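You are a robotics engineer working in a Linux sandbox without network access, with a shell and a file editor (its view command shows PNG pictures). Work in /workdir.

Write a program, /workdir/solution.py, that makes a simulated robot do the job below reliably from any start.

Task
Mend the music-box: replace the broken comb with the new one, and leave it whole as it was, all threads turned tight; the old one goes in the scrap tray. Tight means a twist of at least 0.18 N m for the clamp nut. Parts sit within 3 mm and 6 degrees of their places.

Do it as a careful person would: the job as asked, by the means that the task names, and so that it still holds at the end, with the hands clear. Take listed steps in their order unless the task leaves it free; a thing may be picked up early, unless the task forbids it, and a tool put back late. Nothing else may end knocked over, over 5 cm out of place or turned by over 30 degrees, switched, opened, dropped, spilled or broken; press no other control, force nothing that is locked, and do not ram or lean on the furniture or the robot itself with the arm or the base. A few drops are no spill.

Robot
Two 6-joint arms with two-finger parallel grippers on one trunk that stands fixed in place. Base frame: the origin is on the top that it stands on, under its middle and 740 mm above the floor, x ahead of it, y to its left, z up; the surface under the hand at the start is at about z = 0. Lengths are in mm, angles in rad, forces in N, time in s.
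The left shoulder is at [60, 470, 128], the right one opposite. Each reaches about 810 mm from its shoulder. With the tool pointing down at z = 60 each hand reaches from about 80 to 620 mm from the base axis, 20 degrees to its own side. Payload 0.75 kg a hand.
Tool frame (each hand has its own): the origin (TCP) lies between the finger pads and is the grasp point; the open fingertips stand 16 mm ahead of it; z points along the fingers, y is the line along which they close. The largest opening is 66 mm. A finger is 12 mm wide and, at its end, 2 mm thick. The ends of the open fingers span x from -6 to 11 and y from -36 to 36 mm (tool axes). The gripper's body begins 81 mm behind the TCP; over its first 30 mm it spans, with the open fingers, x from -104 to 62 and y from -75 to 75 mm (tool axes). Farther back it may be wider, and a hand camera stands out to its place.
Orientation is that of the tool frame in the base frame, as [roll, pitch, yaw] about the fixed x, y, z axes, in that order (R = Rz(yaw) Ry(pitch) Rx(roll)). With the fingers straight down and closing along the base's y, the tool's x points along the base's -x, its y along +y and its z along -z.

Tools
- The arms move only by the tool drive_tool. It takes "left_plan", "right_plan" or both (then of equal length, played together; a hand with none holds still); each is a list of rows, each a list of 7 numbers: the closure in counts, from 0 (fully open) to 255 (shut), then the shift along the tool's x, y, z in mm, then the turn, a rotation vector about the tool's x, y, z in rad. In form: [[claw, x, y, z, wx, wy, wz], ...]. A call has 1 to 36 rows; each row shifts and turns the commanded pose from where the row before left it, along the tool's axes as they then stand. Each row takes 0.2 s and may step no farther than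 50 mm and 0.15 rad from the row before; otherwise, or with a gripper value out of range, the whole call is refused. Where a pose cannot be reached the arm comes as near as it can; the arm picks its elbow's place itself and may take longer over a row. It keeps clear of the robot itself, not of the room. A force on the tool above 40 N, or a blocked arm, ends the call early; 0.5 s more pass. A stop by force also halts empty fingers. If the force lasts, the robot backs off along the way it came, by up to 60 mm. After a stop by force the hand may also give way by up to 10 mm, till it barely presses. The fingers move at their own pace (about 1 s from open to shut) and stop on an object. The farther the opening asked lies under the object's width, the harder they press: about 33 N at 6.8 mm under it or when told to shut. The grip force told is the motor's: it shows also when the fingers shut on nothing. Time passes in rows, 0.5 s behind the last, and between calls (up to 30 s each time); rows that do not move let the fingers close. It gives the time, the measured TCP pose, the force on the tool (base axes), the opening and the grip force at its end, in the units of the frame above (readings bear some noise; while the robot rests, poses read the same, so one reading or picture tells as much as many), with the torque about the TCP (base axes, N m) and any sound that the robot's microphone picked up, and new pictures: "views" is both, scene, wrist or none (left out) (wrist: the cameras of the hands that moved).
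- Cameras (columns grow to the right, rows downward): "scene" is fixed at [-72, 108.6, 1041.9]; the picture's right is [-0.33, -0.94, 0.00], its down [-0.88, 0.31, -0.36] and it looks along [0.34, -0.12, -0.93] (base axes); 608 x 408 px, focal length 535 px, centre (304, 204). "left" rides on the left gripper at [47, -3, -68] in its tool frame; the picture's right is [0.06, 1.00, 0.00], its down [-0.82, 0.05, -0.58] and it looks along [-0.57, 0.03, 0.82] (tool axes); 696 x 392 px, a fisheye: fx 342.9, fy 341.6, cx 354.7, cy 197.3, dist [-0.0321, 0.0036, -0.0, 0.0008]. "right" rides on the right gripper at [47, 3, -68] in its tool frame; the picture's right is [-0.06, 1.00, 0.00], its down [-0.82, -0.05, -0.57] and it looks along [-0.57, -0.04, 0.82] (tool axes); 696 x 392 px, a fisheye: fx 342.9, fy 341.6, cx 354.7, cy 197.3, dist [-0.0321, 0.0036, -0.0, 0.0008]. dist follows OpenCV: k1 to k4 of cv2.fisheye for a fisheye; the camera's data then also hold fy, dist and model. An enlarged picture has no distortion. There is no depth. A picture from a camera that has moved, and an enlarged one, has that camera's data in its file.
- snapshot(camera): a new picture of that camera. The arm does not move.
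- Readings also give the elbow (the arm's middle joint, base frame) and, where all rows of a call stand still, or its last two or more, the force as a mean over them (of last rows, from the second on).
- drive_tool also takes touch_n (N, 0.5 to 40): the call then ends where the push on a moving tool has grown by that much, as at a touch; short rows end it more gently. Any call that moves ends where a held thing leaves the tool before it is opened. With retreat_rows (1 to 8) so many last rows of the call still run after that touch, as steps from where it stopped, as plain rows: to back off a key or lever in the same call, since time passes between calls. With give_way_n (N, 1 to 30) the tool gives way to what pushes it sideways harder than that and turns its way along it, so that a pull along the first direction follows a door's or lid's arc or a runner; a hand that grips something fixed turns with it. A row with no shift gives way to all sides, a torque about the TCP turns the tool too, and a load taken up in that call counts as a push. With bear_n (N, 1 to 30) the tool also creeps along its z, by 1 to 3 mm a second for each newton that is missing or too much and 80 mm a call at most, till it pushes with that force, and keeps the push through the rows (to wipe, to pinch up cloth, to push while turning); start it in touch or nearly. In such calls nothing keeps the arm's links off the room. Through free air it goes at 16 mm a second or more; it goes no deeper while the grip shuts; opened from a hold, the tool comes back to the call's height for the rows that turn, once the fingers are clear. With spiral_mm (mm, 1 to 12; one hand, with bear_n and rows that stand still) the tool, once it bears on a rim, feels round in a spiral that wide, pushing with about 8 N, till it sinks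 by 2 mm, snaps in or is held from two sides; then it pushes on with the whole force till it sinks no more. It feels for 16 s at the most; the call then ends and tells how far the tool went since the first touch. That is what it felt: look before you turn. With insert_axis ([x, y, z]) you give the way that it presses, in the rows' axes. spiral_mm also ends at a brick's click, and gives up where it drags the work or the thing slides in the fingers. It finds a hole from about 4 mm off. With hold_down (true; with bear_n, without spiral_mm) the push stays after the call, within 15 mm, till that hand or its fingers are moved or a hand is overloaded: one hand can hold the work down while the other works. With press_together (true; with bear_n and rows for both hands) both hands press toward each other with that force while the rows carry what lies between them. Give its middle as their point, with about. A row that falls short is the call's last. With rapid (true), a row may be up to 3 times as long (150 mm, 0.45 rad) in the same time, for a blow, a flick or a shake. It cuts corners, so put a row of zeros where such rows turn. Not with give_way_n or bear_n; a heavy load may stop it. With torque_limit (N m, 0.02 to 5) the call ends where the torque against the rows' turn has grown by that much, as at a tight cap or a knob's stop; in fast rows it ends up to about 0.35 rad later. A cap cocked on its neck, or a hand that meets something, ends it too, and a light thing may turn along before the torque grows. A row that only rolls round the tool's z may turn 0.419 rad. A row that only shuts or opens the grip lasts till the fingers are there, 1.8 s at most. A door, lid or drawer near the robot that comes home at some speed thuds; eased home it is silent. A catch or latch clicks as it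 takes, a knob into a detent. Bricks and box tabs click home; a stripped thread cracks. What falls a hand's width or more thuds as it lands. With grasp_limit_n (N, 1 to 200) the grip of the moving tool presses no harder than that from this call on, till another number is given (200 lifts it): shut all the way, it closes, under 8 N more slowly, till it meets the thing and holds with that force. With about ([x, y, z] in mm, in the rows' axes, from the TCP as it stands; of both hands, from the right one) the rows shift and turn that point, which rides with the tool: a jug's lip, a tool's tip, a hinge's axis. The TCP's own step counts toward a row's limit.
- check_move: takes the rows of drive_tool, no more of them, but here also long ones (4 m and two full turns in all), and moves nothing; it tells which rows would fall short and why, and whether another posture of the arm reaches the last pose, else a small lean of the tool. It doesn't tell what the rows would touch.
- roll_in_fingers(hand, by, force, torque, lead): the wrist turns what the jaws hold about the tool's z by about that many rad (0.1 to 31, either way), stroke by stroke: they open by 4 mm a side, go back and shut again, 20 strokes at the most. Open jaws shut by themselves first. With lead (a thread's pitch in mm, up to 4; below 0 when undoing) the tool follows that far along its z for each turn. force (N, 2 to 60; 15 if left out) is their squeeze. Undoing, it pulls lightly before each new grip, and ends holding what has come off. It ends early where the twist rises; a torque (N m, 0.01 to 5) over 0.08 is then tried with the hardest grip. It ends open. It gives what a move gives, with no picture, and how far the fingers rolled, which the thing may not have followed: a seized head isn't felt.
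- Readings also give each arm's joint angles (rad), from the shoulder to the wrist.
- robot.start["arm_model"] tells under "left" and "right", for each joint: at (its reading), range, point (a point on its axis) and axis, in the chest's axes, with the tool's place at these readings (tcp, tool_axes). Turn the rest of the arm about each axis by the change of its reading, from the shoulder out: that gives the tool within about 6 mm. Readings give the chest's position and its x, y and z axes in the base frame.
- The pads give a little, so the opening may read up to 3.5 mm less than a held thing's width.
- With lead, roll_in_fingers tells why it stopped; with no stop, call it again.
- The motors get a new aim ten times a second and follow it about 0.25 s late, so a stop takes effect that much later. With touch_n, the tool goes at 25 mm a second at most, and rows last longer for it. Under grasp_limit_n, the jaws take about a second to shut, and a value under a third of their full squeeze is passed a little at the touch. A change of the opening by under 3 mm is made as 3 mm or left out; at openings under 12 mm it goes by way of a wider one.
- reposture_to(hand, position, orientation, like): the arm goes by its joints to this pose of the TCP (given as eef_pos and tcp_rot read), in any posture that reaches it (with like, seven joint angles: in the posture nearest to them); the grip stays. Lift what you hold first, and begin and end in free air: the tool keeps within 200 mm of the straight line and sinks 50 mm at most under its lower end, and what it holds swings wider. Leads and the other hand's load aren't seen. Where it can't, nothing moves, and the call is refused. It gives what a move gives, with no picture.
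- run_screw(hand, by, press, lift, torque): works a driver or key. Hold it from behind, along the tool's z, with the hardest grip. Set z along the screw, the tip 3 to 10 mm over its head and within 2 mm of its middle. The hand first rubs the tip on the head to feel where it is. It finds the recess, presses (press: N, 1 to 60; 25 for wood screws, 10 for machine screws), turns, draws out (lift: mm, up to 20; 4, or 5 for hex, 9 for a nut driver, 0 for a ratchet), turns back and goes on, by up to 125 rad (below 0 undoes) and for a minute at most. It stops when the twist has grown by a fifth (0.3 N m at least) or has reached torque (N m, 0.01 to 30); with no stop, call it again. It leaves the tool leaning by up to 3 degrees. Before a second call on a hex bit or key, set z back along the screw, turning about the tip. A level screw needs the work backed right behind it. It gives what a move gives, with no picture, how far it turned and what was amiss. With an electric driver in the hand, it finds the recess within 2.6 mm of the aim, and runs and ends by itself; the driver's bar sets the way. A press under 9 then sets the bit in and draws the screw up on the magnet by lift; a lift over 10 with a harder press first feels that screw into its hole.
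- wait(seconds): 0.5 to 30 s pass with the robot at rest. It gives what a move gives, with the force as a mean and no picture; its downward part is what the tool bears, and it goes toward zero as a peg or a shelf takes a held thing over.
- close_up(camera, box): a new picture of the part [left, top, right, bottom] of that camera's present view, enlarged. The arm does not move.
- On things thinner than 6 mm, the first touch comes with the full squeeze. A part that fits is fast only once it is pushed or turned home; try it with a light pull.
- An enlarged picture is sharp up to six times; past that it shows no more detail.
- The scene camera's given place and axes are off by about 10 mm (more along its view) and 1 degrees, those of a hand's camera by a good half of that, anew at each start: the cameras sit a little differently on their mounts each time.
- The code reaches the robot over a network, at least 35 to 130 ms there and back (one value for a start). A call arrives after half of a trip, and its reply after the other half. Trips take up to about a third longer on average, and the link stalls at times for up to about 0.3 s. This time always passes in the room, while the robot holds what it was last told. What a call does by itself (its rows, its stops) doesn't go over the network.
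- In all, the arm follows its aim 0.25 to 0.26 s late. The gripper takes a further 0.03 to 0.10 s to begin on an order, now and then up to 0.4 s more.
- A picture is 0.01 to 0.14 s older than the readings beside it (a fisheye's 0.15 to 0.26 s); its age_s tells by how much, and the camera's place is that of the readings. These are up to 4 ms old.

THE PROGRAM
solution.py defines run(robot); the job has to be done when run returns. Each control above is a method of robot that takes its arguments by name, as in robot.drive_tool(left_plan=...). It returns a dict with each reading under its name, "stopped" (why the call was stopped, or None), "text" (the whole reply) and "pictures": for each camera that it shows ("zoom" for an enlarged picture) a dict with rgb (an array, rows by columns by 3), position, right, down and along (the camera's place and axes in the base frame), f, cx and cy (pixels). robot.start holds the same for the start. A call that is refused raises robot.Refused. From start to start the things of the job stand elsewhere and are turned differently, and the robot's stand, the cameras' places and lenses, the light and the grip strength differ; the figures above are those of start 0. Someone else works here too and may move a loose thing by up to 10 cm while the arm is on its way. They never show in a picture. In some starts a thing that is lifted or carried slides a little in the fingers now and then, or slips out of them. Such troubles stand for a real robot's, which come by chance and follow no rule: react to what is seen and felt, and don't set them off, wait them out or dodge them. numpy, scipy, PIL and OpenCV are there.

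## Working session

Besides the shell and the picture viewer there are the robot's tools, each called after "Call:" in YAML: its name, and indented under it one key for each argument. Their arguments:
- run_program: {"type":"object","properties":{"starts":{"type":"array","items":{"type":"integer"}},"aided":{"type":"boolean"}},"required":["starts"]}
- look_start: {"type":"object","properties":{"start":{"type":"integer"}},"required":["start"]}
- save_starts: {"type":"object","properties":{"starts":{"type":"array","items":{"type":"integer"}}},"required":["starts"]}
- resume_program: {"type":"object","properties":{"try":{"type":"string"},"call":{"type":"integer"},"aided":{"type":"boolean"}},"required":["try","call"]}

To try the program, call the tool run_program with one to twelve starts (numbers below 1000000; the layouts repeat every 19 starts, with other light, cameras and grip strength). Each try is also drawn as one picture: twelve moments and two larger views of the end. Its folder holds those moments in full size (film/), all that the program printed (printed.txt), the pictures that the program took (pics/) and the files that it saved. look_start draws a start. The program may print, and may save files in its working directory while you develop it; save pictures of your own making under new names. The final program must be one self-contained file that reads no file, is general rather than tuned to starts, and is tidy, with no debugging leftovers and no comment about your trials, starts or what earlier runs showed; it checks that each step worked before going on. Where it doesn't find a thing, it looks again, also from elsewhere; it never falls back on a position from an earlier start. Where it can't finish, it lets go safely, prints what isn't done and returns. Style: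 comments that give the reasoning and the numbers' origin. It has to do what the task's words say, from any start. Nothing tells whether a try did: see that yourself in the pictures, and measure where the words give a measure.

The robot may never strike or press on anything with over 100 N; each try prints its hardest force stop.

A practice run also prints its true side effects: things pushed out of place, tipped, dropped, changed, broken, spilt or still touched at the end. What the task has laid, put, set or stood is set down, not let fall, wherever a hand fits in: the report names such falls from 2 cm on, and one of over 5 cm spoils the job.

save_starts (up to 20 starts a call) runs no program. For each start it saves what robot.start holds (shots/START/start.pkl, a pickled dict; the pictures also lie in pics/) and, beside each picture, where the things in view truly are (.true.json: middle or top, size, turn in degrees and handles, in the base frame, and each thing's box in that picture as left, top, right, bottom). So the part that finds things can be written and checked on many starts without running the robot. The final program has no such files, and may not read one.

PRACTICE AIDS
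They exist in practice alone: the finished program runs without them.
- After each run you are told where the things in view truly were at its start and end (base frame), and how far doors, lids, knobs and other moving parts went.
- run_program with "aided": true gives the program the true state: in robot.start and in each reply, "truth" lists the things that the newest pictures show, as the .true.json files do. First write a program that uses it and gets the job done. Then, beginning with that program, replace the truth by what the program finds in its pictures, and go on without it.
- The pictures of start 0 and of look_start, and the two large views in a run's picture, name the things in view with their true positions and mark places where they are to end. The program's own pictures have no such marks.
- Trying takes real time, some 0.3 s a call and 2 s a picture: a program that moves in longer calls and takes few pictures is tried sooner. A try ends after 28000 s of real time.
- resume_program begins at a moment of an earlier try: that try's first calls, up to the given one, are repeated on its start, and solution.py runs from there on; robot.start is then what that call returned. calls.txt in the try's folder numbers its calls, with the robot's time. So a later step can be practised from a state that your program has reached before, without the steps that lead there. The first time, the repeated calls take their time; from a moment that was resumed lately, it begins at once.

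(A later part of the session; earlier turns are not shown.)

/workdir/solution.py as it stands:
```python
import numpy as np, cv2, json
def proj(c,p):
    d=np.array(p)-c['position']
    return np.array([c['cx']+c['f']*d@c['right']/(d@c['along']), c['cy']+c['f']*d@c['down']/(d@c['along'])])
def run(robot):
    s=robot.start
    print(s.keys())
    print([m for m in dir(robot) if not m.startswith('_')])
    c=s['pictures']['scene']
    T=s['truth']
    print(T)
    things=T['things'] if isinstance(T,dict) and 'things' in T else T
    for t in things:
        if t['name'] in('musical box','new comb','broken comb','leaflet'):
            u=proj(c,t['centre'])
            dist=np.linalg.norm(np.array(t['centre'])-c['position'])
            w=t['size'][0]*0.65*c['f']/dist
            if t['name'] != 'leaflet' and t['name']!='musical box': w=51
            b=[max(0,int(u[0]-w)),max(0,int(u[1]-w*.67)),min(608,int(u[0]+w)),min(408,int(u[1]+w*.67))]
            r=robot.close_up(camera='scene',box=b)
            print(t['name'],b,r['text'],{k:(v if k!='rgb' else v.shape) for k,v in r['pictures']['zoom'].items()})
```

Call:
run_program:
  starts: [8,17,7]
  aided: true

```text
start 8: the program ran to its end; ended at 1 s after 4 calls; force stops 0; side effects: none; picture: runs/002_start8/film.png
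truly, at the start (base frame, mm): musical box middle [263.0, -7.0, 40.0], turned -95.0 degrees; new comb middle [190.0, -283.0, 5.0], turned -45.0 degrees; clamp bar middle [227.0, -4.0, 56.0], turned -95.0 degrees; clamp nut middle [231.0, 38.0, 67.0], turned -95.0 degrees; clamp nut middle [224.0, -46.0, 67.0], turned -95.0 degrees; broken comb middle [249.0, -5.0, 47.0], turned -95.0 degrees; scrap tray inside top [319.0, 322.0, 4.0], turned -65.0 degrees; leaflet middle [547.0, -37.0, 133.0], turned -90.0 degrees; scrap tray middle [319.0, 322.0, 13.0], turned -65.0 degrees
truly, at the end (base frame, mm): musical box middle [263.0, -7.0, 40.0], turned -95.0 degrees; new comb middle [190.0, -283.0, 5.0], turned -45.0 degrees; clamp bar middle [227.0, -4.0, 56.0], turned -95.0 degrees; clamp nut middle [231.0, 38.0, 67.0], turned -95.0 degrees; clamp nut middle [224.0, -46.0, 67.0], turned -95.0 degrees; broken comb middle [249.0, -5.0, 47.0], turned -95.0 degrees; scrap tray inside top [319.0, 322.0, 4.0], turned -65.0 degrees; leaflet middle [547.0, -37.0, 133.0], turned -90.0 degrees; scrap tray middle [319.0, 322.0, 13.0], turned -65.0 degrees
centre': [263.0, -7.0, 40.0], 'size': [300.0, 160.0, 80.0], 'yaw': -95.0, 'tilt': 0, 'foot_top_z': [0.0, 80.0]}, {'name': 'new comb', 'centre': [190.0, -283.0, 5.0], 'size': [120.0, 68.0, 10.0], 'yaw': -45.0, 'tilt': 0, 'foot_top_z': [0.0, 10.0]}, {'name': 'clamp bar', 'centre': [227.0, -4.0, 56.0], 'size': [120.0, 22.0, 8.0], 'yaw': -95.0, 'tilt': 0, 'foot_top_z': [52.0, 60.0]}, {'name': 'clamp nut', 'centre': [231.0, 38.0, 67.0], 'size': [25.0, 25.0, 14.0], 'yaw': -95.0, 'tilt': 0, 'foot_top_z': [60.0, 74.0]}, {'name': 'clamp nut', 'centre': [224.0, -46.0, 67.0], 'size': [25.0, 25.0, 14.0], 'yaw': -95.0, 'tilt': 0,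 'foot_top_z': [60.0, 74.0]}, {'name': 'broken comb', 'centre': [249.0, -5.0, 47.0], 'size': [120.0, 68.0, 10.0], 'yaw': -95.0, 'tilt': 0, 'foot_top_z': [42.0, 52.0]}, {'name': 'scrap tray inside', 'top': [319.0, 322.0, 4.0], 'size': [168.0, 118.0], 'yaw': -65.0}, {'name': 'leaflet', 'centre': [547.0, -37.0, 133.0], 'size': [420.0, 193.0, 265.0], 'yaw': -90.0, 'tilt': 0, 'foot_top_z': [0.0, 265.0]}, {'name': 'scrap tray', 'centre': [319.0, 322.0, 13.0], 'size': [180.0, 130.0, 25.0], 'yaw': -65.0, 'tilt': 0, 'foot_top_z': [0.0, 25.0]}]
musical box [215, 167, 449, 324] 2.60 times; it has an f, cx and cy of its own {'position': array([-391.9, -567. ,  400.8]), 'right': array([ 0.6911, -0.7228,  0.    ]), 'down': array([-0.2289, -0.2189, -0.9485]), 'along': array([ 0.6856,  0.6555, -0.3167]), 'f': 1456.0, 'cx': 231.2, 'cy': 96.2, 'age_s': 0.113, 'rgb': (408, 608, 3)}
new comb [408, 311, 510, 380] 5.91 times; it has an f, cx and cy of its own {'position': array([-391.9, -567. ,  400.8]), 'right': array([ 0.6911, -0.7228,  0.    ]), 'down': array([-0.2289, -0.2189, -0.9485]), 'along': array([ 0.6856,  0.6555, -0.3167]), 'f': 3313.4, 'cx': -612.5, 'cy': -632.7, 'age_s': 0.123, 'rgb': (408, 608, 3)}
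broken comb [275, 209, 377, 278] 5.91 times; it has an f, cx and cy of its own {'position': array([-391.9, -567. ,  400.8]), 'right': array([ 0.6911, -0.7228,  0.    ]), 'down': array([-0.2289, -0.2189, -0.9485]), 'along': array([ 0.6856,  0.6555, -0.3167]), 'f': 3313.4, 'cx': 173.9, 'cy': -29.6, 'age_s': 0.123, 'rgb': (408, 608, 3)}
leaflet [304, 71, 580, 256] 2.20 times; it has an f, cx and cy of its own {'position': array([-391.9, -567. ,  400.8]), 'right': array([ 0.6911, -0.7228,  0.    ]), 'down': array([-0.2289, -0.2189, -0.9485]), 'along': array([ 0.6856,  0.6555, -0.3167]), 'f': 1234.4, 'cx': 0.0, 'cy': 293.2, 'age_s': 0.123, 'rgb': (408, 608, 3)}

start 17: the program ran to its end; ended at 0 s after 4 calls; force stops 0; side effects: none; picture: runs/002_start17/film.png
truly, at the start (base frame, mm): musical box middle [247.0, -10.0, 40.0], turned -89.0 degrees; new comb middle [246.0, -274.0, 5.0], turned 30.0 degrees; clamp bar middle [211.0, -10.0, 56.0], turned -89.0 degrees; clamp nut middle [210.0, 32.0, 67.0], turned -89.0 degrees; clamp nut middle [212.0, -52.0, 67.0], turned -89.0 degrees; broken comb middle [232.0, -10.0, 47.0], turned -89.0 degrees; scrap tray inside top [195.0, 287.0, 4.0], turned -118.0 degrees; leaflet middle [481.0, -50.0, 133.0], turned -91.0 degrees; scrap tray middle [195.0, 287.0, 13.0], turned -118.0 degrees
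truly, at the end (base frame, mm): musical box middle [247.0, -10.0, 40.0], turned -89.0 degrees; new comb middle [246.0, -274.0, 5.0], turned 30.0 degrees; clamp bar middle [211.0, -10.0, 56.0], turned -89.0 degrees; clamp nut middle [210.0, 32.0, 67.0], turned -89.0 degrees; clamp nut middle [212.0, -52.0, 67.0], turned -89.0 degrees; broken comb middle [232.0, -10.0, 47.0], turned -89.0 degrees; scrap tray inside top [195.0, 287.0, 4.0], turned -118.0 degrees; leaflet middle [481.0, -50.0, 133.0], turned -91.0 degrees; scrap tray middle [195.0, 287.0, 13.0], turned -118.0 degrees
re': [247.0, -10.0, 40.0], 'size': [300.0, 160.0, 80.0], 'yaw': -89.0, 'tilt': 0, 'foot_top_z': [0.0, 80.0]}, {'name': 'new comb', 'centre': [246.0, -274.0, 5.0], 'size': [120.0, 68.0, 10.0], 'yaw': 30.0, 'tilt': 0, 'foot_top_z': [0.0, 10.0]}, {'name': 'clamp bar', 'centre': [211.0, -10.0, 56.0], 'size': [120.0, 22.0, 8.0], 'yaw': -89.0, 'tilt': 0, 'foot_top_z': [52.0, 60.0]}, {'name': 'clamp nut', 'centre': [210.0, 32.0, 67.0], 'size': [25.0, 25.0, 14.0], 'yaw': -89.0, 'tilt': 0, 'foot_top_z': [60.0, 74.0]}, {'name': 'clamp nut', 'centre': [212.0, -52.0, 67.0], 'size': [25.0, 25.0, 14.0], 'yaw': -89.0, 'tilt': 0, 'foot_top_z': [60.0, 74.0]}, {'name': 'broken comb', 'centre': [232.0, -10.0, 47.0], 'size': [120.0, 68.0, 10.0], 'yaw': -89.0, 'tilt': 0, 'foot_top_z': [42.0, 52.0]}, {'name': 'scrap tray inside', 'top': [195.0, 287.0, 4.0], 'size': [168.0, 118.0], 'yaw': -118.0}, {'name': 'leaflet', 'centre': [481.0, -50.0, 133.0], 'size': [420.0, 193.0, 265.0], 'yaw': -91.0, 'tilt': 0, 'foot_top_z': [0.0, 265.0]}, {'name': 'scrap tray', 'centre': [195.0, 287.0, 13.0], 'size': [180.0, 130.0, 25.0], 'yaw': -118.0, 'tilt': 0, 'foot_top_z': [0.0, 25.0]}]
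musical box [235, 162, 459, 312] 2.71 times; it has an f, cx and cy of its own {'position': array([-308.4, -522.3,  658. ]), 'right': array([ 0.748 , -0.6637,  0.    ]), 'down': array([-0.3903, -0.4399, -0.8088]), 'along': array([ 0.5368,  0.605 , -0.5881]), 'f': 1521.3, 'cx': 187.3, 'cy': 114.4, 'age_s': 0.046, 'rgb': (408, 608, 3)}
new comb [421, 306, 523, 374] 5.96 times; it has an f, cx and cy of its own {'position': array([-308.4, -522.3,  658. ]), 'right': array([ 0.748 , -0.6637,  0.    ]), 'down': array([-0.3903, -0.4399, -0.8088]), 'along': array([ 0.5368,  0.605 , -0.5881]), 'f': 3340.9, 'cx': -697.4, 'cy': -606.7, 'age_s': 0.089, 'rgb': (408, 608, 3)}
broken comb [290, 203, 392, 271] 5.96 times; it has an f, cx and cy of its own {'position': array([-308.4, -522.3,  658. ]), 'right': array([ 0.748 , -0.6637,  0.    ]), 'down': array([-0.3903, -0.4399, -0.8088]), 'along': array([ 0.5368,  0.605 , -0.5881]), 'f': 3340.9, 'cx': 83.5, 'cy': 7.3, 'age_s': 0.066, 'rgb': (408, 608, 3)}
leaflet [312, 56, 600, 250] 2.10 times; it has an f, cx and cy of its own {'position': array([-308.4, -522.3,  658. ]), 'right': array([ 0.748 , -0.6637,  0.    ]), 'down': array([-0.3903, -0.4399, -0.8088]), 'along': array([ 0.5368,  0.605 , -0.5881]), 'f': 1178.8, 'cx': -15.7, 'cy': 311.3, 'age_s': 0.099, 'rgb': (408, 608, 3)}

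start 7: the program ran to its end; ended at 0 s after 4 calls; force stops 0; side effects: none; picture: runs/002_start7/film.png
truly, at the start (base frame, mm): musical box middle [241.0, 16.0, 40.0], turned -115.0 degrees; new comb middle [289.0, -271.0, 5.0], turned -109.0 degrees; clamp bar middle [208.0, 32.0, 56.0], turned -115.0 degrees; clamp nut middle [226.0, 70.0, 67.0], turned -115.0 degrees; clamp nut middle [191.0, -6.0, 67.0], turned -115.0 degrees; broken comb middle [228.0, 23.0, 47.0], turned -115.0 degrees; scrap tray inside top [280.0, 338.0, 4.0], turned -96.0 degrees; scrap tray middle [280.0, 338.0, 13.0], turned -96.0 degrees; leaflet middle [532.0, 56.0, 133.0], turned -99.0 degrees
truly, at the end (base frame, mm): musical box middle [241.0, 16.0, 40.0], turned -115.0 degrees; new comb middle [289.0, -271.0, 5.0], turned -109.0 degrees; clamp bar middle [208.0, 32.0, 56.0], turned -115.0 degrees; clamp nut middle [226.0, 70.0, 67.0], turned -115.0 degrees; clamp nut middle [191.0, -6.0, 67.0], turned -115.0 degrees; broken comb middle [228.0, 23.0, 47.0], turned -115.0 degrees; scrap tray inside top [280.0, 338.0, 4.0], turned -96.0 degrees; scrap tray middle [280.0, 338.0, 13.0], turned -96.0 degrees; leaflet middle [532.0, 56.0, 133.0], turned -99.0 degrees
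tre': [241.0, 16.0, 40.0], 'size': [300.0, 160.0, 80.0], 'yaw': -115.0, 'tilt': 0, 'foot_top_z': [0.0, 80.0]}, {'name': 'new comb', 'centre': [289.0, -271.0, 5.0], 'size': [120.0, 68.0, 10.0], 'yaw': -109.0, 'tilt': 0, 'foot_top_z': [0.0, 10.0]}, {'name': 'clamp bar', 'centre': [208.0, 32.0, 56.0], 'size': [120.0, 22.0, 8.0], 'yaw': -115.0, 'tilt': 0, 'foot_top_z': [52.0, 60.0]}, {'name': 'clamp nut', 'centre': [226.0, 70.0, 67.0], 'size': [25.0, 25.0, 14.0], 'yaw': -115.0, 'tilt': 0, 'foot_top_z': [60.0, 74.0]}, {'name': 'clamp nut', 'centre': [191.0, -6.0, 67.0], 'size': [25.0, 25.0, 14.0], 'yaw': -115.0, 'tilt': 0, 'foot_top_z': [60.0, 74.0]}, {'name': 'broken comb', 'centre': [228.0, 23.0, 47.0], 'size': [120.0, 68.0, 10.0], 'yaw': -115.0, 'tilt': 0, 'foot_top_z': [42.0, 52.0]}, {'name': 'scrap tray inside', 'top': [280.0, 338.0, 4.0], 'size': [168.0, 118.0], 'yaw': -96.0}, {'name': 'scrap tray', 'centre': [280.0, 338.0, 13.0], 'size': [180.0, 130.0, 25.0], 'yaw': -96.0, 'tilt': 0, 'foot_top_z': [0.0, 25.0]}, {'name': 'leaflet', 'centre': [532.0, 56.0, 133.0], 'size': [420.0, 193.0, 265.0], 'yaw': -99.0, 'tilt': 0, 'foot_top_z': [0.0, 265.0]}]
musical box [197, 108, 392, 239] 3.11 times; it has an f, cx and cy of its own {'position': array([  -4.3,  120.7, 1030.3]), 'right': array([-0.4538, -0.8911,  0.    ]), 'down': array([-0.8725,  0.4443, -0.2032]), 'along': array([ 0.1811, -0.0922, -0.9791]), 'f': 1600.5, 'cx': 333.6, 'cy': 299.0, 'age_s': 0.075, 'rgb': (408, 608, 3)}
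new comb [354, 65, 456, 133] 5.96 times; it has an f, cx and cy of its own {'position': array([  -4.3,  120.7, 1030.3]), 'right': array([-0.4538, -0.8911,  0.    ]), 'down': array([-0.8725,  0.4443, -0.2032]), 'along': array([ 0.1811, -0.0922, -0.9791]), 'f': 3063.2, 'cx': -298.0, 'cy': 829.9, 'age_s': 0.078, 'rgb': (408, 608, 3)}
broken comb [243, 146, 345, 214] 5.96 times; it has an f, cx and cy of its own {'position': array([  -4.3,  120.7, 1030.3]), 'right': array([-0.4538, -0.8911,  0.    ]), 'down': array([-0.8725,  0.4443, -0.2032]), 'along': array([ 0.1811, -0.0922, -0.9791]), 'f': 3063.2, 'cx': 363.6, 'cy': 347.1, 'age_s': 0.101, 'rgb': (408, 608, 3)}
leaflet [72, 0, 340, 129] 2.27 times; it has an f, cx and cy of its own {'position': array([  -4.3,  120.7, 1030.3]), 'right': array([-0.4538, -0.8911,  0.    ]), 'down': array([-0.8725,  0.4443, -0.2032]), 'along': array([ 0.1811, -0.0922, -0.9791]), 'f': 1165.9, 'cx': 526.3, 'cy': 462.8, 'age_s': 0.048, 'rgb': (408, 608, 3)}
```

```bash
cd /workdir; ls -R runs/002_start8; cat runs/002_start8/printed.txt | head -3 | cut -c1-1500; cat runs/002_start8/calls.txt; python3 -c "
import cv2,numpy as np,glob
rows=[]
for s in (8,17,7):
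    fs=sorted(glob.glob(f'runs/002_start{s}/pics/*zoom*.png'))
    print(fs)
    rows.append(np.hstack([cv2.imread(f) for f in fs[:3]]))
cv2.imwrite('/tmp/m0.png',np.vstack(rows))
"
```

```text
runs/002_start8:
calls.txt
film
film.png
pics
printed.txt
solution.py

runs/002_start8/film:
00_0s.png
01_0s.png
02_0s.png
03_0s.png
04_0s.png
05_0s.png
06_1s.png
07_1s.png
08_1s.png
09_1s.png
10_1s.png
11_1s.png

runs/002_start8/pics:
000_left.json
000_left.png
000_right.json
000_right.png
000_scene.json
000_scene.png
001_zoom.json
001_zoom.png
002_zoom.json
002_zoom.png
003_zoom.json
003_zoom.png
004_zoom.json
004_zoom.png
dict_keys(['stopped', 'text', 'time', 'left_eef_pos', 'left_tcp_rot', 'left_force', 'left_wrist_torque', 'left_finger_gap', 'left_grasp_force', 'left_joint angles', 'left_elbow', 'right_eef_pos', 'right_tcp_rot', 'right_force', 'right_wrist_torque', 'right_finger_gap', 'right_grasp_force', 'right_joint angles', 'right_elbow', 'chest position', 'chest axes', 'truth', 'pictures', 'arm_model'])
['Refused', 'start']
[{'name': 'musical box', 'centre': [263.0, -7.0, 40.0], 'size': [300.0, 160.0, 80.0], 'yaw': -95.0, 'tilt': 0, 'foot_top_z': [0.0, 80.0]}, {'name': 'new comb', 'centre': [190.0, -283.0, 5.0], 'size': [120.0, 68.0, 10.0], 'yaw': -45.0, 'tilt': 0, 'foot_top_z': [0.0, 10.0]}, {'name': 'clamp bar', 'centre': [227.0, -4.0, 56.0], 'size': [120.0, 22.0, 8.0], 'yaw': -95.0, 'tilt': 0, 'foot_top_z': [52.0, 60.0]}, {'name': 'clamp nut', 'centre': [231.0, 38.0, 67.0], 'size': [25.0, 25.0, 14.0], 'yaw': -95.0, 'tilt': 0, 'foot_top_z': [60.0, 74.0]}, {'name': 'clamp nut', 'centre': [224.0, -46.0, 67.0], 'size': [25.0, 25.0, 14.0], 'yaw': -95.0, 'tilt': 0, 'foot_top_z': [60.0, 74.0]}, {'name': 'broken comb', 'centre': [249.0, -5.0, 47.0], 'size': [120.0, 68.0, 10.0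], 'yaw': -95.0, 'tilt': 0, 'foot_top_z': [42.0, 52.0]}, {'name': 'scrap tray inside', 'top': [319.0, 322.0, 4.0], 'size': [168.0, 118.0], 'yaw': -65.0}, {'name': 'leaflet', 'centre': [547.0, -37.0, 133.0], 'size': [420.0, 193.0, 265.0], 'yaw': -90.0, 'tilt': 0, 'foot_top_z': [0.0, 265.0]}, {'name': 'scrap tray', 'centre': [319.0, 322.0, 13.0], 'size': [180.0, 130.0, 25.0], 'yaw': -65.0, 'tilt': 0, 'foot_top_z': [0.0, 25.0]}]
1 0.1 s close_up
2 0.3 s close_up
3 0.4 s close_up
4 0.5 s close_up
['runs/002_start8/pics/001_zoom.png', 'runs/002_start8/pics/002_zoom.png', 'runs/002_start8/pics/003_zoom.png', 'runs/002_start8/pics/004_zoom.png']
['runs/002_start17/pics/001_zoom.png', 'runs/002_start17/pics/002_zoom.png', 'runs/002_start17/pics/003_zoom.png', 'runs/002_start17/pics/004_zoom.png']
['runs/002_start7/pics/001_zoom.png', 'runs/002_start7/pics/002_zoom.png', 'runs/002_start7/pics/003_zoom.png', 'runs/002_start7/pics/004_zoom.png']
```

View /tmp/m0.png

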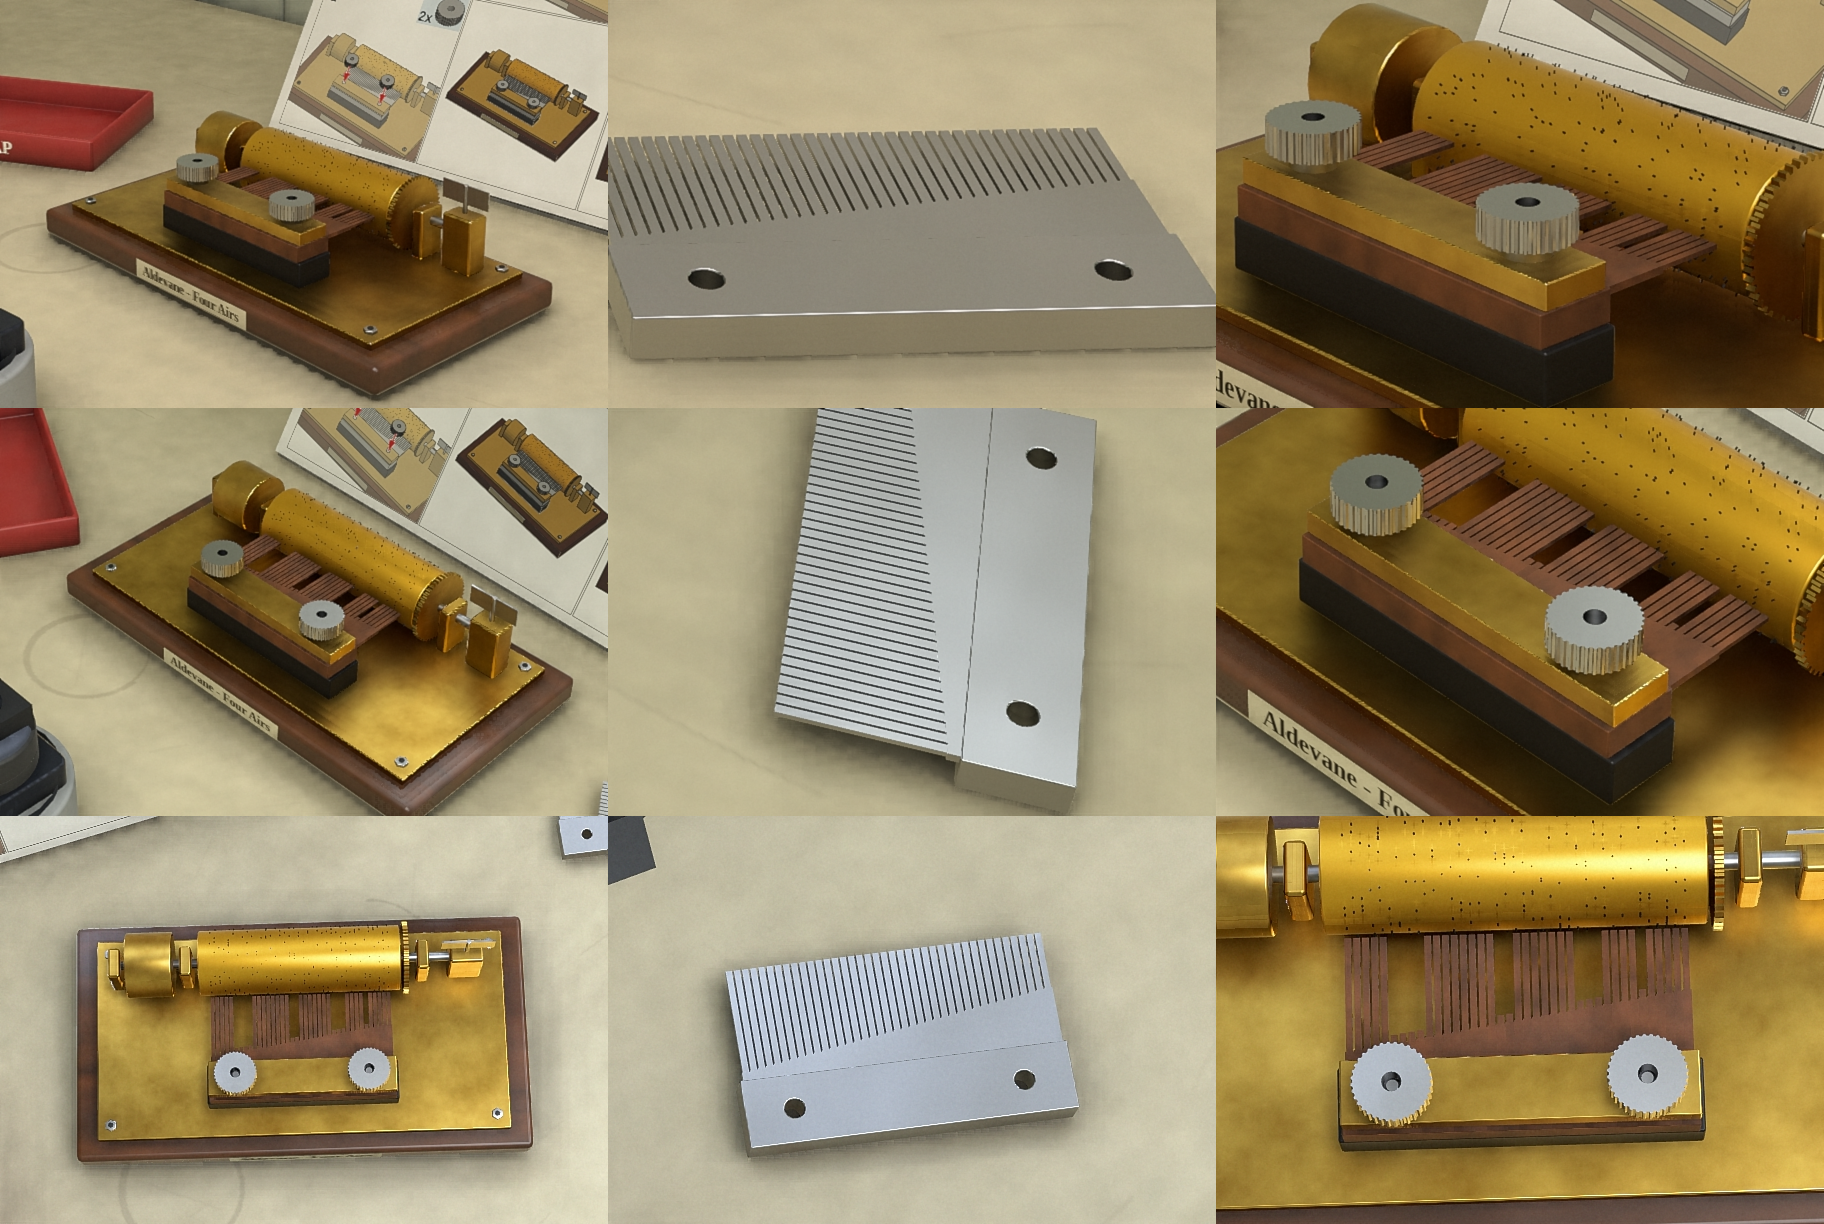

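```bash
cd /workdir; mkdir -p dev; cat > dev/lib0.py <<'EOF'
import numpy as np, cv2, json, math
from scipy.spatial.transform import Rotation as Rot
np.set_printoptions(precision=2,suppress=True,linewidth=200)
def Rrpy(r): return Rot.from_euler('xyz',r).as_matrix()
def down(yaw):
    # tool z down, tool x at heading yaw (rad)
    c,s=math.cos(yaw),math.sin(yaw)
    return np.array([[c,s,0],[s,-c,0],[0,0,-1.]])
class Arm:
    def __init__(s,robot,side,st):
        s.r=robot;s.side=side;s.st=st;s.claw=0
    def upd(s,r):
        s.st.update(r); return r
    @property
    def p(s): return np.array(s.st[s.side+'_eef_pos'])
    @property
    def R(s): return Rrpy(s.st[s.side+'_tcp_rot'])
    def g(s,k): return s.st[s.side+'_'+k]
    def rows(s,p,R,step=30,astep=0.12,n=None):
        p0,R0=s.p,s.R
        rv=Rot.from_matrix(R0.T@R).as_rotvec()
        if n is None: n=max(1,int(math.ceil(max(np.linalg.norm(p-p0)/step,np.linalg.norm(rv)/astep))))
        out=[];Rc=R0
        for i in range(n):
            out.append([s.claw,*map(float,Rc.T@(p-p0)/n),*map(float,rv/n)])
            Rc=Rc@Rot.from_rotvec(rv/n).as_matrix()
        return out
    def drive(s,rows,tag='',**k):
        while len(rows)>36:
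            s.upd(s.r.drive_tool(**{s.side+'_plan':rows[:36]})); rows=rows[36:]
        r=s.upd(s.r.drive_tool(**{s.side+'_plan':rows},**k))
        s.show(tag,r)
        return r
    def show(s,tag,r):
        print(f"{tag} t={r.get('time')} p={s.p} rot={np.array(s.g('tcp_rot'))*57.3} F={s.g('force')} T={s.g('wrist_torque')} gap={s.g('finger_gap')} gf={s.g('grasp_force')} stop={r['stopped']}")
        extra=[l for l in r['text'].split('\n') if not l.startswith(('left_','right_','time','chest'))]
        if extra: print('    ',extra)
    def go(s,p,R,it=1,step=30,**k):
        p=np.array(p,float)
        for i in range(it):
            r=s.drive(s.rows(p,R,step),tag=f'go{p}',**(k if i==it-1 else {}))
            print('      err',s.p-p,Rot.from_matrix(s.R@R.T).as_rotvec()*57.3)
        return r
    def rel(s,d,n=1,**k):
        d=s.R.T@np.array(d,float)/n
        return s.drive([[s.claw,*map(float,d),0,0,0]]*n,tag=f'rel{d*n}',**k)
    def grip(s,c,**k):
        s.claw=c
        return s.drive([[c,0,0,0,0,0,0]],tag=f'grip{c}',**k)
def things(r): 
    d={}
    for t in r['truth']: d.setdefault(t['name'],[]).append(t)
    return d
def proj(c,p):
    d=np.array(p)-c['position']
    return np.array([c['cx']+c['f']*d@c['right']/(d@c['along']), c['cy']+c['f']*d@c['down']/(d@c['along'])])
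def zoom(robot,c,p,w=60):
    u=proj(c,p)
    b=[max(0,int(u[0]-w)),max(0,int(u[1]-w*.67)),min(608,int(u[0]+w)),min(408,int(u[1]+w*.67))]
    return robot.close_up(camera='scene',box=b)
EOF
cat > dev/e1.py <<'EOF'
def run(robot):
    st=dict(robot.start); T=things(st); sc=st['pictures']['scene']
    A=Arm(robot,'right',st); L=Arm(robot,'left',st)
    L.go([300,330,250],down(math.pi))
    n=sorted(T['clamp nut'],key=lambda t:t['centre'][1])[0]['centre']
    R=down(math.pi)
    A.go([n[0],n[1],200],R,3,views='wrist')
    A.go([n[0],n[1],140],R,3,views='wrist')
    A.go([n[0],n[1],105],R,3,views='both')
    zoom(robot,sc,[n[0],n[1],80])
    r=robot.close_up(camera='right',box=[200,0,500,170]); print(r['text'],{k:v for k,v in r['pictures']['zoom'].items() if k!='rgb'})
    for d in ([1,0,0],[1,0,0],[1,0,0],[1,0,0],[-1,0,0],[-1,0,0],[-1,0,0],[-1,0,0],[-1,0,0],[0,1,0],[0,1,0],[0,1,0],[0,1,0],[0,-1,0],[0,-1,0],[0,-1,0],[0,-1,0],[0,0,1],[0,0,1],[0,0,1],[0,0,1],[0,0,1],[0,0,1],[0,0,0]):
        A.rel(d)
    A.grip(255,views='wrist')
    A.grip(128,views='wrist')
EOF
cat dev/lib0.py dev/e1.py > solution.py
```

```text
(no output)
```

Call:
run_program:
  starts: [17]
  aided: true

```text
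start 17: the program ran to its end; ended at 33 s after 38 calls; force stops 0; side effects: none; picture: runs/003_start17/film.png
truly, at the start (base frame, mm): musical box middle [247.0, -10.0, 40.0], turned -89.0 degrees; new comb middle [246.0, -274.0, 5.0], turned 30.0 degrees; clamp bar middle [211.0, -10.0, 56.0], turned -89.0 degrees; clamp nut middle [210.0, 32.0, 67.0], turned -89.0 degrees; clamp nut middle [212.0, -52.0, 67.0], turned -89.0 degrees; broken comb middle [232.0, -10.0, 47.0], turned -89.0 degrees; scrap tray inside top [195.0, 287.0, 4.0], turned -118.0 degrees; leaflet middle [481.0, -50.0, 133.0], turned -91.0 degrees; scrap tray middle [195.0, 287.0, 13.0], turned -118.0 degrees
truly, at the end (base frame, mm): musical box middle [247.0, -10.0, 40.0], turned -89.0 degrees; new comb middle [246.0, -274.0, 5.0], turned 30.0 degrees; clamp bar middle [211.0, -10.0, 56.0], turned -89.0 degrees; clamp nut middle [210.0, 32.0, 67.0], turned -89.0 degrees; clamp nut middle [212.0, -52.0, 67.0], turned -89.0 degrees; broken comb middle [232.0, -10.0, 47.0], turned -89.0 degrees; scrap tray inside top [195.0, 287.0, 4.0], turned -118.0 degrees; scrap tray middle [195.0, 287.0, 13.0], turned -118.0 degrees; leaflet middle [481.0, -50.0, 133.0], turned -91.0 degrees
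4] T=[0.06, -0.05, 0.04] gap=66.0 gf=0.0 stop=None
     ["right joints allow a turn about the tool's z of: [1.745, -4.189]"]
rel[ 0. -1. -0.] t=23.8 p=[209.1 -49.3 106.4] rot=[ 179.92   -0.11 -179.92] F=[1.9, 5.3, 3.2] T=[-0.22, 0.02, 0.04] gap=66.0 gf=0.0 stop=None
     ["right joints allow a turn about the tool's z of: [1.745, -4.189]"]
rel[ 0. -1. -0.] t=24.6 p=[208.5 -50.7 104.7] rot=[-179.81   -0.11 -179.92] F=[2.7, 8.2, 3.0] T=[-0.27, 0.11, -0.01] gap=66.0 gf=0.1 stop=None
     ["right joints allow a turn about the tool's z of: [1.745, -4.189]"]
rel[ 0. -0. -1.] t=25.4 p=[208.3 -51.3 103.9] rot=[-179.75   -0.17 -179.92] F=[2.6, 9.1, 2.1] T=[-0.33, 0.08, 0.01] gap=66.0 gf=0.0 stop=None
     ["right joints allow a turn about the tool's z of: [1.745, -4.189]"]
rel[ 0. -0. -1.] t=26.2 p=[208.2 -51.5 103.9] rot=[-179.75   -0.17 -179.92] F=[1.0, 1.4, -2.7] T=[0.28, -0.13, 0.01] gap=66.0 gf=0.1 stop=None
     ["right joints allow a turn about the tool's z of: [1.745, -4.189]"]
rel[ 0. -0. -1.] t=27.0 p=[208.2 -51.6 104. ] rot=[-179.75   -0.17 -179.92] F=[1.0, 4.2, -1.3] T=[0.21, -0.1, 0.03] gap=66.0 gf=0.2 stop=None
     ["right joints allow a turn about the tool's z of: [1.745, -4.189]"]
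rel[ 0. -0. -1.] t=27.8 p=[208.2 -51.9 104.2] rot=[-179.64   -0.29 -179.92] F=[0.6, 2.5, -2.4] T=[0.29, -0.14, -0.02] gap=66.0 gf=0.0 stop=None
     ["right joints allow a turn about the tool's z of: [1.745, -4.189]"]
rel[ 0.   -0.01 -1.  ] t=28.6 p=[208.  -52.4 104.4] rot=[-179.41   -0.29 -179.92] F=[1.8, 4.3, -2.9] T=[0.27, -0.12, -0.05] gap=66.0 gf=0.1 stop=None
     ["right joints allow a turn about the tool's z of: [1.745, -4.189]"]
rel[ 0.   -0.01 -1.  ] t=29.4 p=[207.7 -52.9 104.4] rot=[-179.29   -0.4  -179.92] F=[1.8, 5.3, -3.3] T=[0.26, -0.13, 0.01] gap=66.0 gf=0.0 stop=None
     ["right joints allow a turn about the tool's z of: [1.745, -4.189]"]
rel[0. 0. 0.] t=30.2 p=[207.8 -52.9 104.5] rot=[-179.35   -0.34 -179.92] F=[1.0, 4.6, -3.5] T=[0.24, -0.15, 0.02] gap=66.0 gf=0.2 stop=None
     ["right joints allow a turn about the tool's z of: [1.745, -4.189]"]
grip255 t=31.9 p=[208.5 -53.3 104.8] rot=[-179.18   -0.29 -179.92] F=[3.5, 6.5, -1.9] T=[0.1, 0.06, -0.01] gap=0.0 gf=25.8 stop=None
     ["right joints allow a turn about the tool's z of: [1.745, -4.189]"]
grip128 t=33.1 p=[207.6 -53.4 105. ] rot=[-179.29   -0.52  179.98] F=[1.5, 6.5, -3.2] T=[0.23, -0.17, 0.0] gap=33.0 gf=0.1 stop=None
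     ["right joints allow a turn about the tool's z of: [1.745, -4.189]"]
```

```bash
cd /workdir; grep -v "joints allow" runs/003_start17/printed.txt | cut -c1-190 | head -48; ls runs/003_start17/pics/*.png; cat > dev/mont.py <<'EOF'
import cv2,numpy as np,sys
def mont(fs,out='/tmp/m0.png',cols=2,scale=1.0,label=True):
    ims=[]
    for f in fs:
        im=cv2.imread(f) if isinstance(f,str) else f
        if scale!=1: im=cv2.resize(im,None,fx=scale,fy=scale,interpolation=cv2.INTER_AREA if scale<1 else cv2.INTER_CUBIC)
        if label and isinstance(f,str):
            cv2.putText(im,f.split('/')[-1][:-4] if '/pics/' not in f else f.split('/')[-3]+'/'+f.split('/')[-1][:-4],(4,14),0,0.45,(255,0,255),1)
        ims.append(im)
    h=max(i.shape[0] for i in ims);w=max(i.shape[1] for i in ims)
    rows=(len(ims)+cols-1)//cols
    M=np.zeros((rows*h,cols*w,3),np.uint8)
    for k,i in enumerate(ims): M[k//cols*h:k//cols*h+i.shape[0],k%cols*w:k%cols*w+i.shape[1]]=i
    cv2.imwrite(out,M)
if __name__=='__main__':
    mont(sys.argv[3:],cols=int(sys.argv[1]),scale=float(sys.argv[2]))
EOF
python3 dev/mont.py 2 1 $(ls runs/003_start17/pics/*.png | grep -v 000_ | grep -v left)
```

```text
go[300. 330. 250.] t=1.8 p=[300.9 327.3 247.8] rot=[-179.75    0.11 -179.92] F=[8.3, -5.0, 4.2] T=[-0.06, -0.26, 0.02] gap=66.0 gf=0.0 stop=None
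      err [ 0.9 -2.7 -2.2] [-0.26 -0.11  0.09]
go[212. -52. 200.] t=3.5 p=[211.6 -54.2 200.8] rot=[-179.64   -0.11 -179.81] F=[-3.4, -9.4, -2.7] T=[-0.3, 0.1, 0.0] gap=66.0 gf=0.1 stop=None
      err [-0.4 -2.2  0.8] [-0.38  0.11  0.21]
go[212. -52. 200.] t=4.3 p=[212.2 -52.1 201.2] rot=[179.98   0.11 179.81] F=[-3.8, -11.1, -4.2] T=[-0.26, 0.14, 0.02] gap=66.0 gf=0.0 stop=None
      err [ 0.2 -0.1  1.2] [ 0.03 -0.11 -0.21]
go[212. -52. 200.] t=5.1 p=[212.4 -51.5 200.2] rot=[179.92   0.11 179.81] F=[-3.7, -9.7, -1.7] T=[-0.27, 0.15, -0.01] gap=66.0 gf=0.1 stop=None
      err [0.4 0.5 0.2] [ 0.09 -0.11 -0.21]
go[212. -52. 140.] t=6.3 p=[212.2 -49.6 143.6] rot=[179.52   0.29 179.98] F=[0.9, 0.6, 3.6] T=[-0.22, 0.2, -0.03] gap=66.0 gf=0.0 stop=None
      err [0.2 2.4 3.6] [ 0.49 -0.29 -0.03]
go[212. -52. 140.] t=7.2 p=[211.7 -50.6 138.2] rot=[179.64   0.29 179.98] F=[0.7, 2.1, 3.3] T=[-0.25, 0.18, -0.07] gap=66.0 gf=0.1 stop=None
      err [-0.3  1.4 -1.8] [ 0.38 -0.29 -0.03]
go[212. -52. 140.] t=8.0 p=[211.4 -53.1 136.6] rot=[-179.52   -0.11  180.04] F=[-2.3, -6.9, -1.9] T=[0.25, -0.24, 0.0] gap=66.0 gf=0.2 stop=None
      err [-0.6 -1.1 -3.4] [-0.49  0.11  0.02]
go[212. -52. 105.] t=9.0 p=[214.6 -51.  108.2] rot=[-179.98    0.   -179.92] F=[-0.1, 0.8, 4.1] T=[-0.3, -0.02, 0.03] gap=66.0 gf=0.1 stop=None
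      err [2.6 1.  3.2] [-0.03 -0.    0.09]
go[212. -52. 105.] t=9.8 p=[212.9 -53.5 101. ] rot=[-179.81   -0.11 -179.92] F=[3.3, 6.2, 2.1] T=[-0.3, 0.0, 0.08] gap=66.0 gf=0.1 stop=None
      err [ 0.9 -1.5 -4. ] [-0.21  0.11  0.09]
go[212. -52. 105.] t=10.6 p=[211.3 -54.4 100.2] rot=[-179.52   -0.17 -179.92] F=[-0.2, -1.3, -3.7] T=[0.29, -0.17, 0.06] gap=66.0 gf=0.2 stop=None
      err [-0.7 -2.4 -4.8] [-0.49  0.17  0.09]
1.85 times; it has an f, cx and cy of its own {'position': array([164.9, -51.2, 168.7]), 'right': array([ 0.06,  1.  , -0.01]), 'down': array([ 0.82, -0.04,  0.57]), 'along': array([ 0.57, -
rel[-1. -0. -0.] t=11.7 p=[211.2 -54.4 100.4] rot=[-179.52   -0.29 -179.92] F=[-1.3, -1.6, -2.0] T=[0.26, -0.21, 0.02] gap=66.0 gf=0.1 stop=None
rel[-1. -0. -0.] t=12.5 p=[211.2 -54.3 101.2] rot=[-179.52   -0.17 -179.92] F=[-1.8, -5.0, -3.1] T=[0.23, -0.17, 0.02] gap=66.0 gf=0.1 stop=None
rel[-1. -0. -0.] t=13.3 p=[211.2 -54.4 101.5] rot=[-179.52   -0.29 -179.92] F=[-2.5, -4.6, -3.9] T=[0.23, -0.18, 0.01] gap=66.0 gf=0.0 stop=None
rel[-1. -0. -0.] t=14.1 p=[212.6 -53.9 103. ] rot=[-179.64   -0.17 -179.92] F=[-2.9, -6.3, -3.6] T=[0.21, -0.15, -0.02] gap=66.0 gf=0.1 stop=None
rel[1. 0. 0.] t=14.9 p=[212.8 -53.6 103.4] rot=[-179.75   -0.23 -179.92] F=[-0.5, -3.1, -2.1] T=[0.14, -0.14, 0.04] gap=66.0 gf=0.0 stop=None
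rel[1. 0. 0.] t=15.7 p=[212.2 -53.4 103.4] rot=[-179.75   -0.23 -179.92] F=[-0.3, 0.6, -1.3] T=[0.07, -0.12, 0.05] gap=66.0 gf=0.0 stop=None
rel[1. 0. 0.] t=16.5 p=[211.2 -52.8 103.3] rot=[-179.75   -0.23 -179.92] F=[1.8, 5.0, -1.0] T=[-0.03, -0.03, 0.03] gap=66.0 gf=0.0 stop=None
rel[1. 0. 0.] t=17.3 p=[210.2 -52.5 103.5] rot=[-179.75   -0.23 -179.92] F=[2.7, 6.1, 1.9] T=[-0.3, 0.03, 0.02] gap=66.0 gf=0.1 stop=None
rel[1. 0. 0.] t=18.1 p=[209.4 -52.3 103.1] rot=[-179.75   -0.23 -179.92] F=[2.6, 5.5, 1.4] T=[-0.29, 0.05, 0.06] gap=66.0 gf=0.2 stop=None
rel[-0.  1. -0.] t=18.9 p=[209.3 -52.4 103.1] rot=[-179.75   -0.23 -179.92] F=[1.8, 2.8, -0.1] T=[-0.21, -0.01, 0.0] gap=66.0 gf=0.0 stop=None
rel[-0.  1. -0.] t=19.8 p=[208.3 -51.9 103.3] rot=[-179.75   -0.23 -179.92] F=[-2.2, -6.9, -1.6] T=[0.03, -0.09, 0.07] gap=66.0 gf=0.0 stop=None
rel[-0.  1. -0.] t=20.6 p=[208.3 -51.2 104. ] rot=[-179.81   -0.23 -179.92] F=[-3.3, -8.5, -2.7] T=[0.16, -0.09, 0.0] gap=66.0 gf=0.0 stop=None
rel[-0.  1. -0.] t=21.4 p=[209.1 -49.2 106.6] rot=[ 179.92    0.   -179.92] F=[-4.3, -10.2, -1.5] T=[0.29, -0.15, 0.04] gap=66.0 gf=0.1 stop=None
rel[ 0. -1. -0.] t=22.2 p=[209.2 -49.2 106.6] rot=[ 179.92    0.   -179.92] F=[-1.5, -4.3, 0.4] T=[0.04, -0.1, 0.08] gap=66.0 gf=0.0 stop=None
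rel[ 0. -1. -0.] t=23.0 p=[209.1 -49.1 106.6] rot=[ 179.92    0.   -179.92] F=[-1.2, -5.6, 0.4] T=[0.06, -0.05, 0.04] gap=66.0 gf=0.0 stop=None
rel[ 0. -1. -0.] t=23.8 p=[209.1 -49.3 106.4] rot=[ 179.92   -0.11 -179.92] F=[1.9, 5.3, 3.2] T=[-0.22, 0.02, 0.04] gap=66.0 gf=0.0 stop=None
rel[ 0. -1. -0.] t=24.6 p=[208.5 -50.7 104.7] rot=[-179.81   -0.11 -179.92] F=[2.7, 8.2, 3.0] T=[-0.27, 0.11, -0.01] gap=66.0 gf=0.1 stop=None
rel[ 0. -0. -1.] t=25.4 p=[208.3 -51.3 103.9] rot=[-179.75   -0.17 -179.92] F=[2.6, 9.1, 2.1] T=[-0.33, 0.08, 0.01] gap=66.0 gf=0.0 stop=None
rel[ 0. -0. -1.] t=26.2 p=[208.2 -51.5 103.9] rot=[-179.75   -0.17 -179.92] F=[1.0, 1.4, -2.7] T=[0.28, -0.13, 0.01] gap=66.0 gf=0.1 stop=None
rel[ 0. -0. -1.] t=27.0 p=[208.2 -51.6 104. ] rot=[-179.75   -0.17 -179.92] F=[1.0, 4.2, -1.3] T=[0.21, -0.1, 0.03] gap=66.0 gf=0.2 stop=None
rel[ 0. -0. -1.] t=27.8 p=[208.2 -51.9 104.2] rot=[-179.64   -0.29 -179.92] F=[0.6, 2.5, -2.4] T=[0.29, -0.14, -0.02] gap=66.0 gf=0.0 stop=None
rel[ 0.   -0.01 -1.  ] t=28.6 p=[208.  -52.4 104.4] rot=[-179.41   -0.29 -179.92] F=[1.8, 4.3, -2.9] T=[0.27, -0.12, -0.05] gap=66.0 gf=0.1 stop=None
rel[ 0.   -0.01 -1.  ] t=29.4 p=[207.7 -52.9 104.4] rot=[-179.29   -0.4  -179.92] F=[1.8, 5.3, -3.3] T=[0.26, -0.13, 0.01] gap=66.0 gf=0.0 stop=None
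rel[0. 0. 0.] t=30.2 p=[207.8 -52.9 104.5] rot=[-179.35   -0.34 -179.92] F=[1.0, 4.6, -3.5] T=[0.24, -0.15, 0.02] gap=66.0 gf=0.2 stop=None
grip255 t=31.9 p=[208.5 -53.3 104.8] rot=[-179.18   -0.29 -179.92] F=[3.5, 6.5, -1.9] T=[0.1, 0.06, -0.01] gap=0.0 gf=25.8 stop=None
grip128 t=33.1 p=[207.6 -53.4 105. ] rot=[-179.29   -0.52  179.98] F=[1.5, 6.5, -3.2] T=[0.23, -0.17, 0.0] gap=33.0 gf=0.1 stop=None
runs/003_start17/pics/000_left.png
runs/003_start17/pics/000_right.png
runs/003_start17/pics/000_scene.png
runs/003_start17/pics/004_right.png
runs/003_start17/pics/008_right.png
runs/003_start17/pics/011_right.png
runs/003_start17/pics/011_scene.png
runs/003_start17/pics/012_zoom.png
runs/003_start17/pics/013_zoom.png
runs/003_start17/pics/041_right.png
runs/003_start17/pics/042_right.png
```

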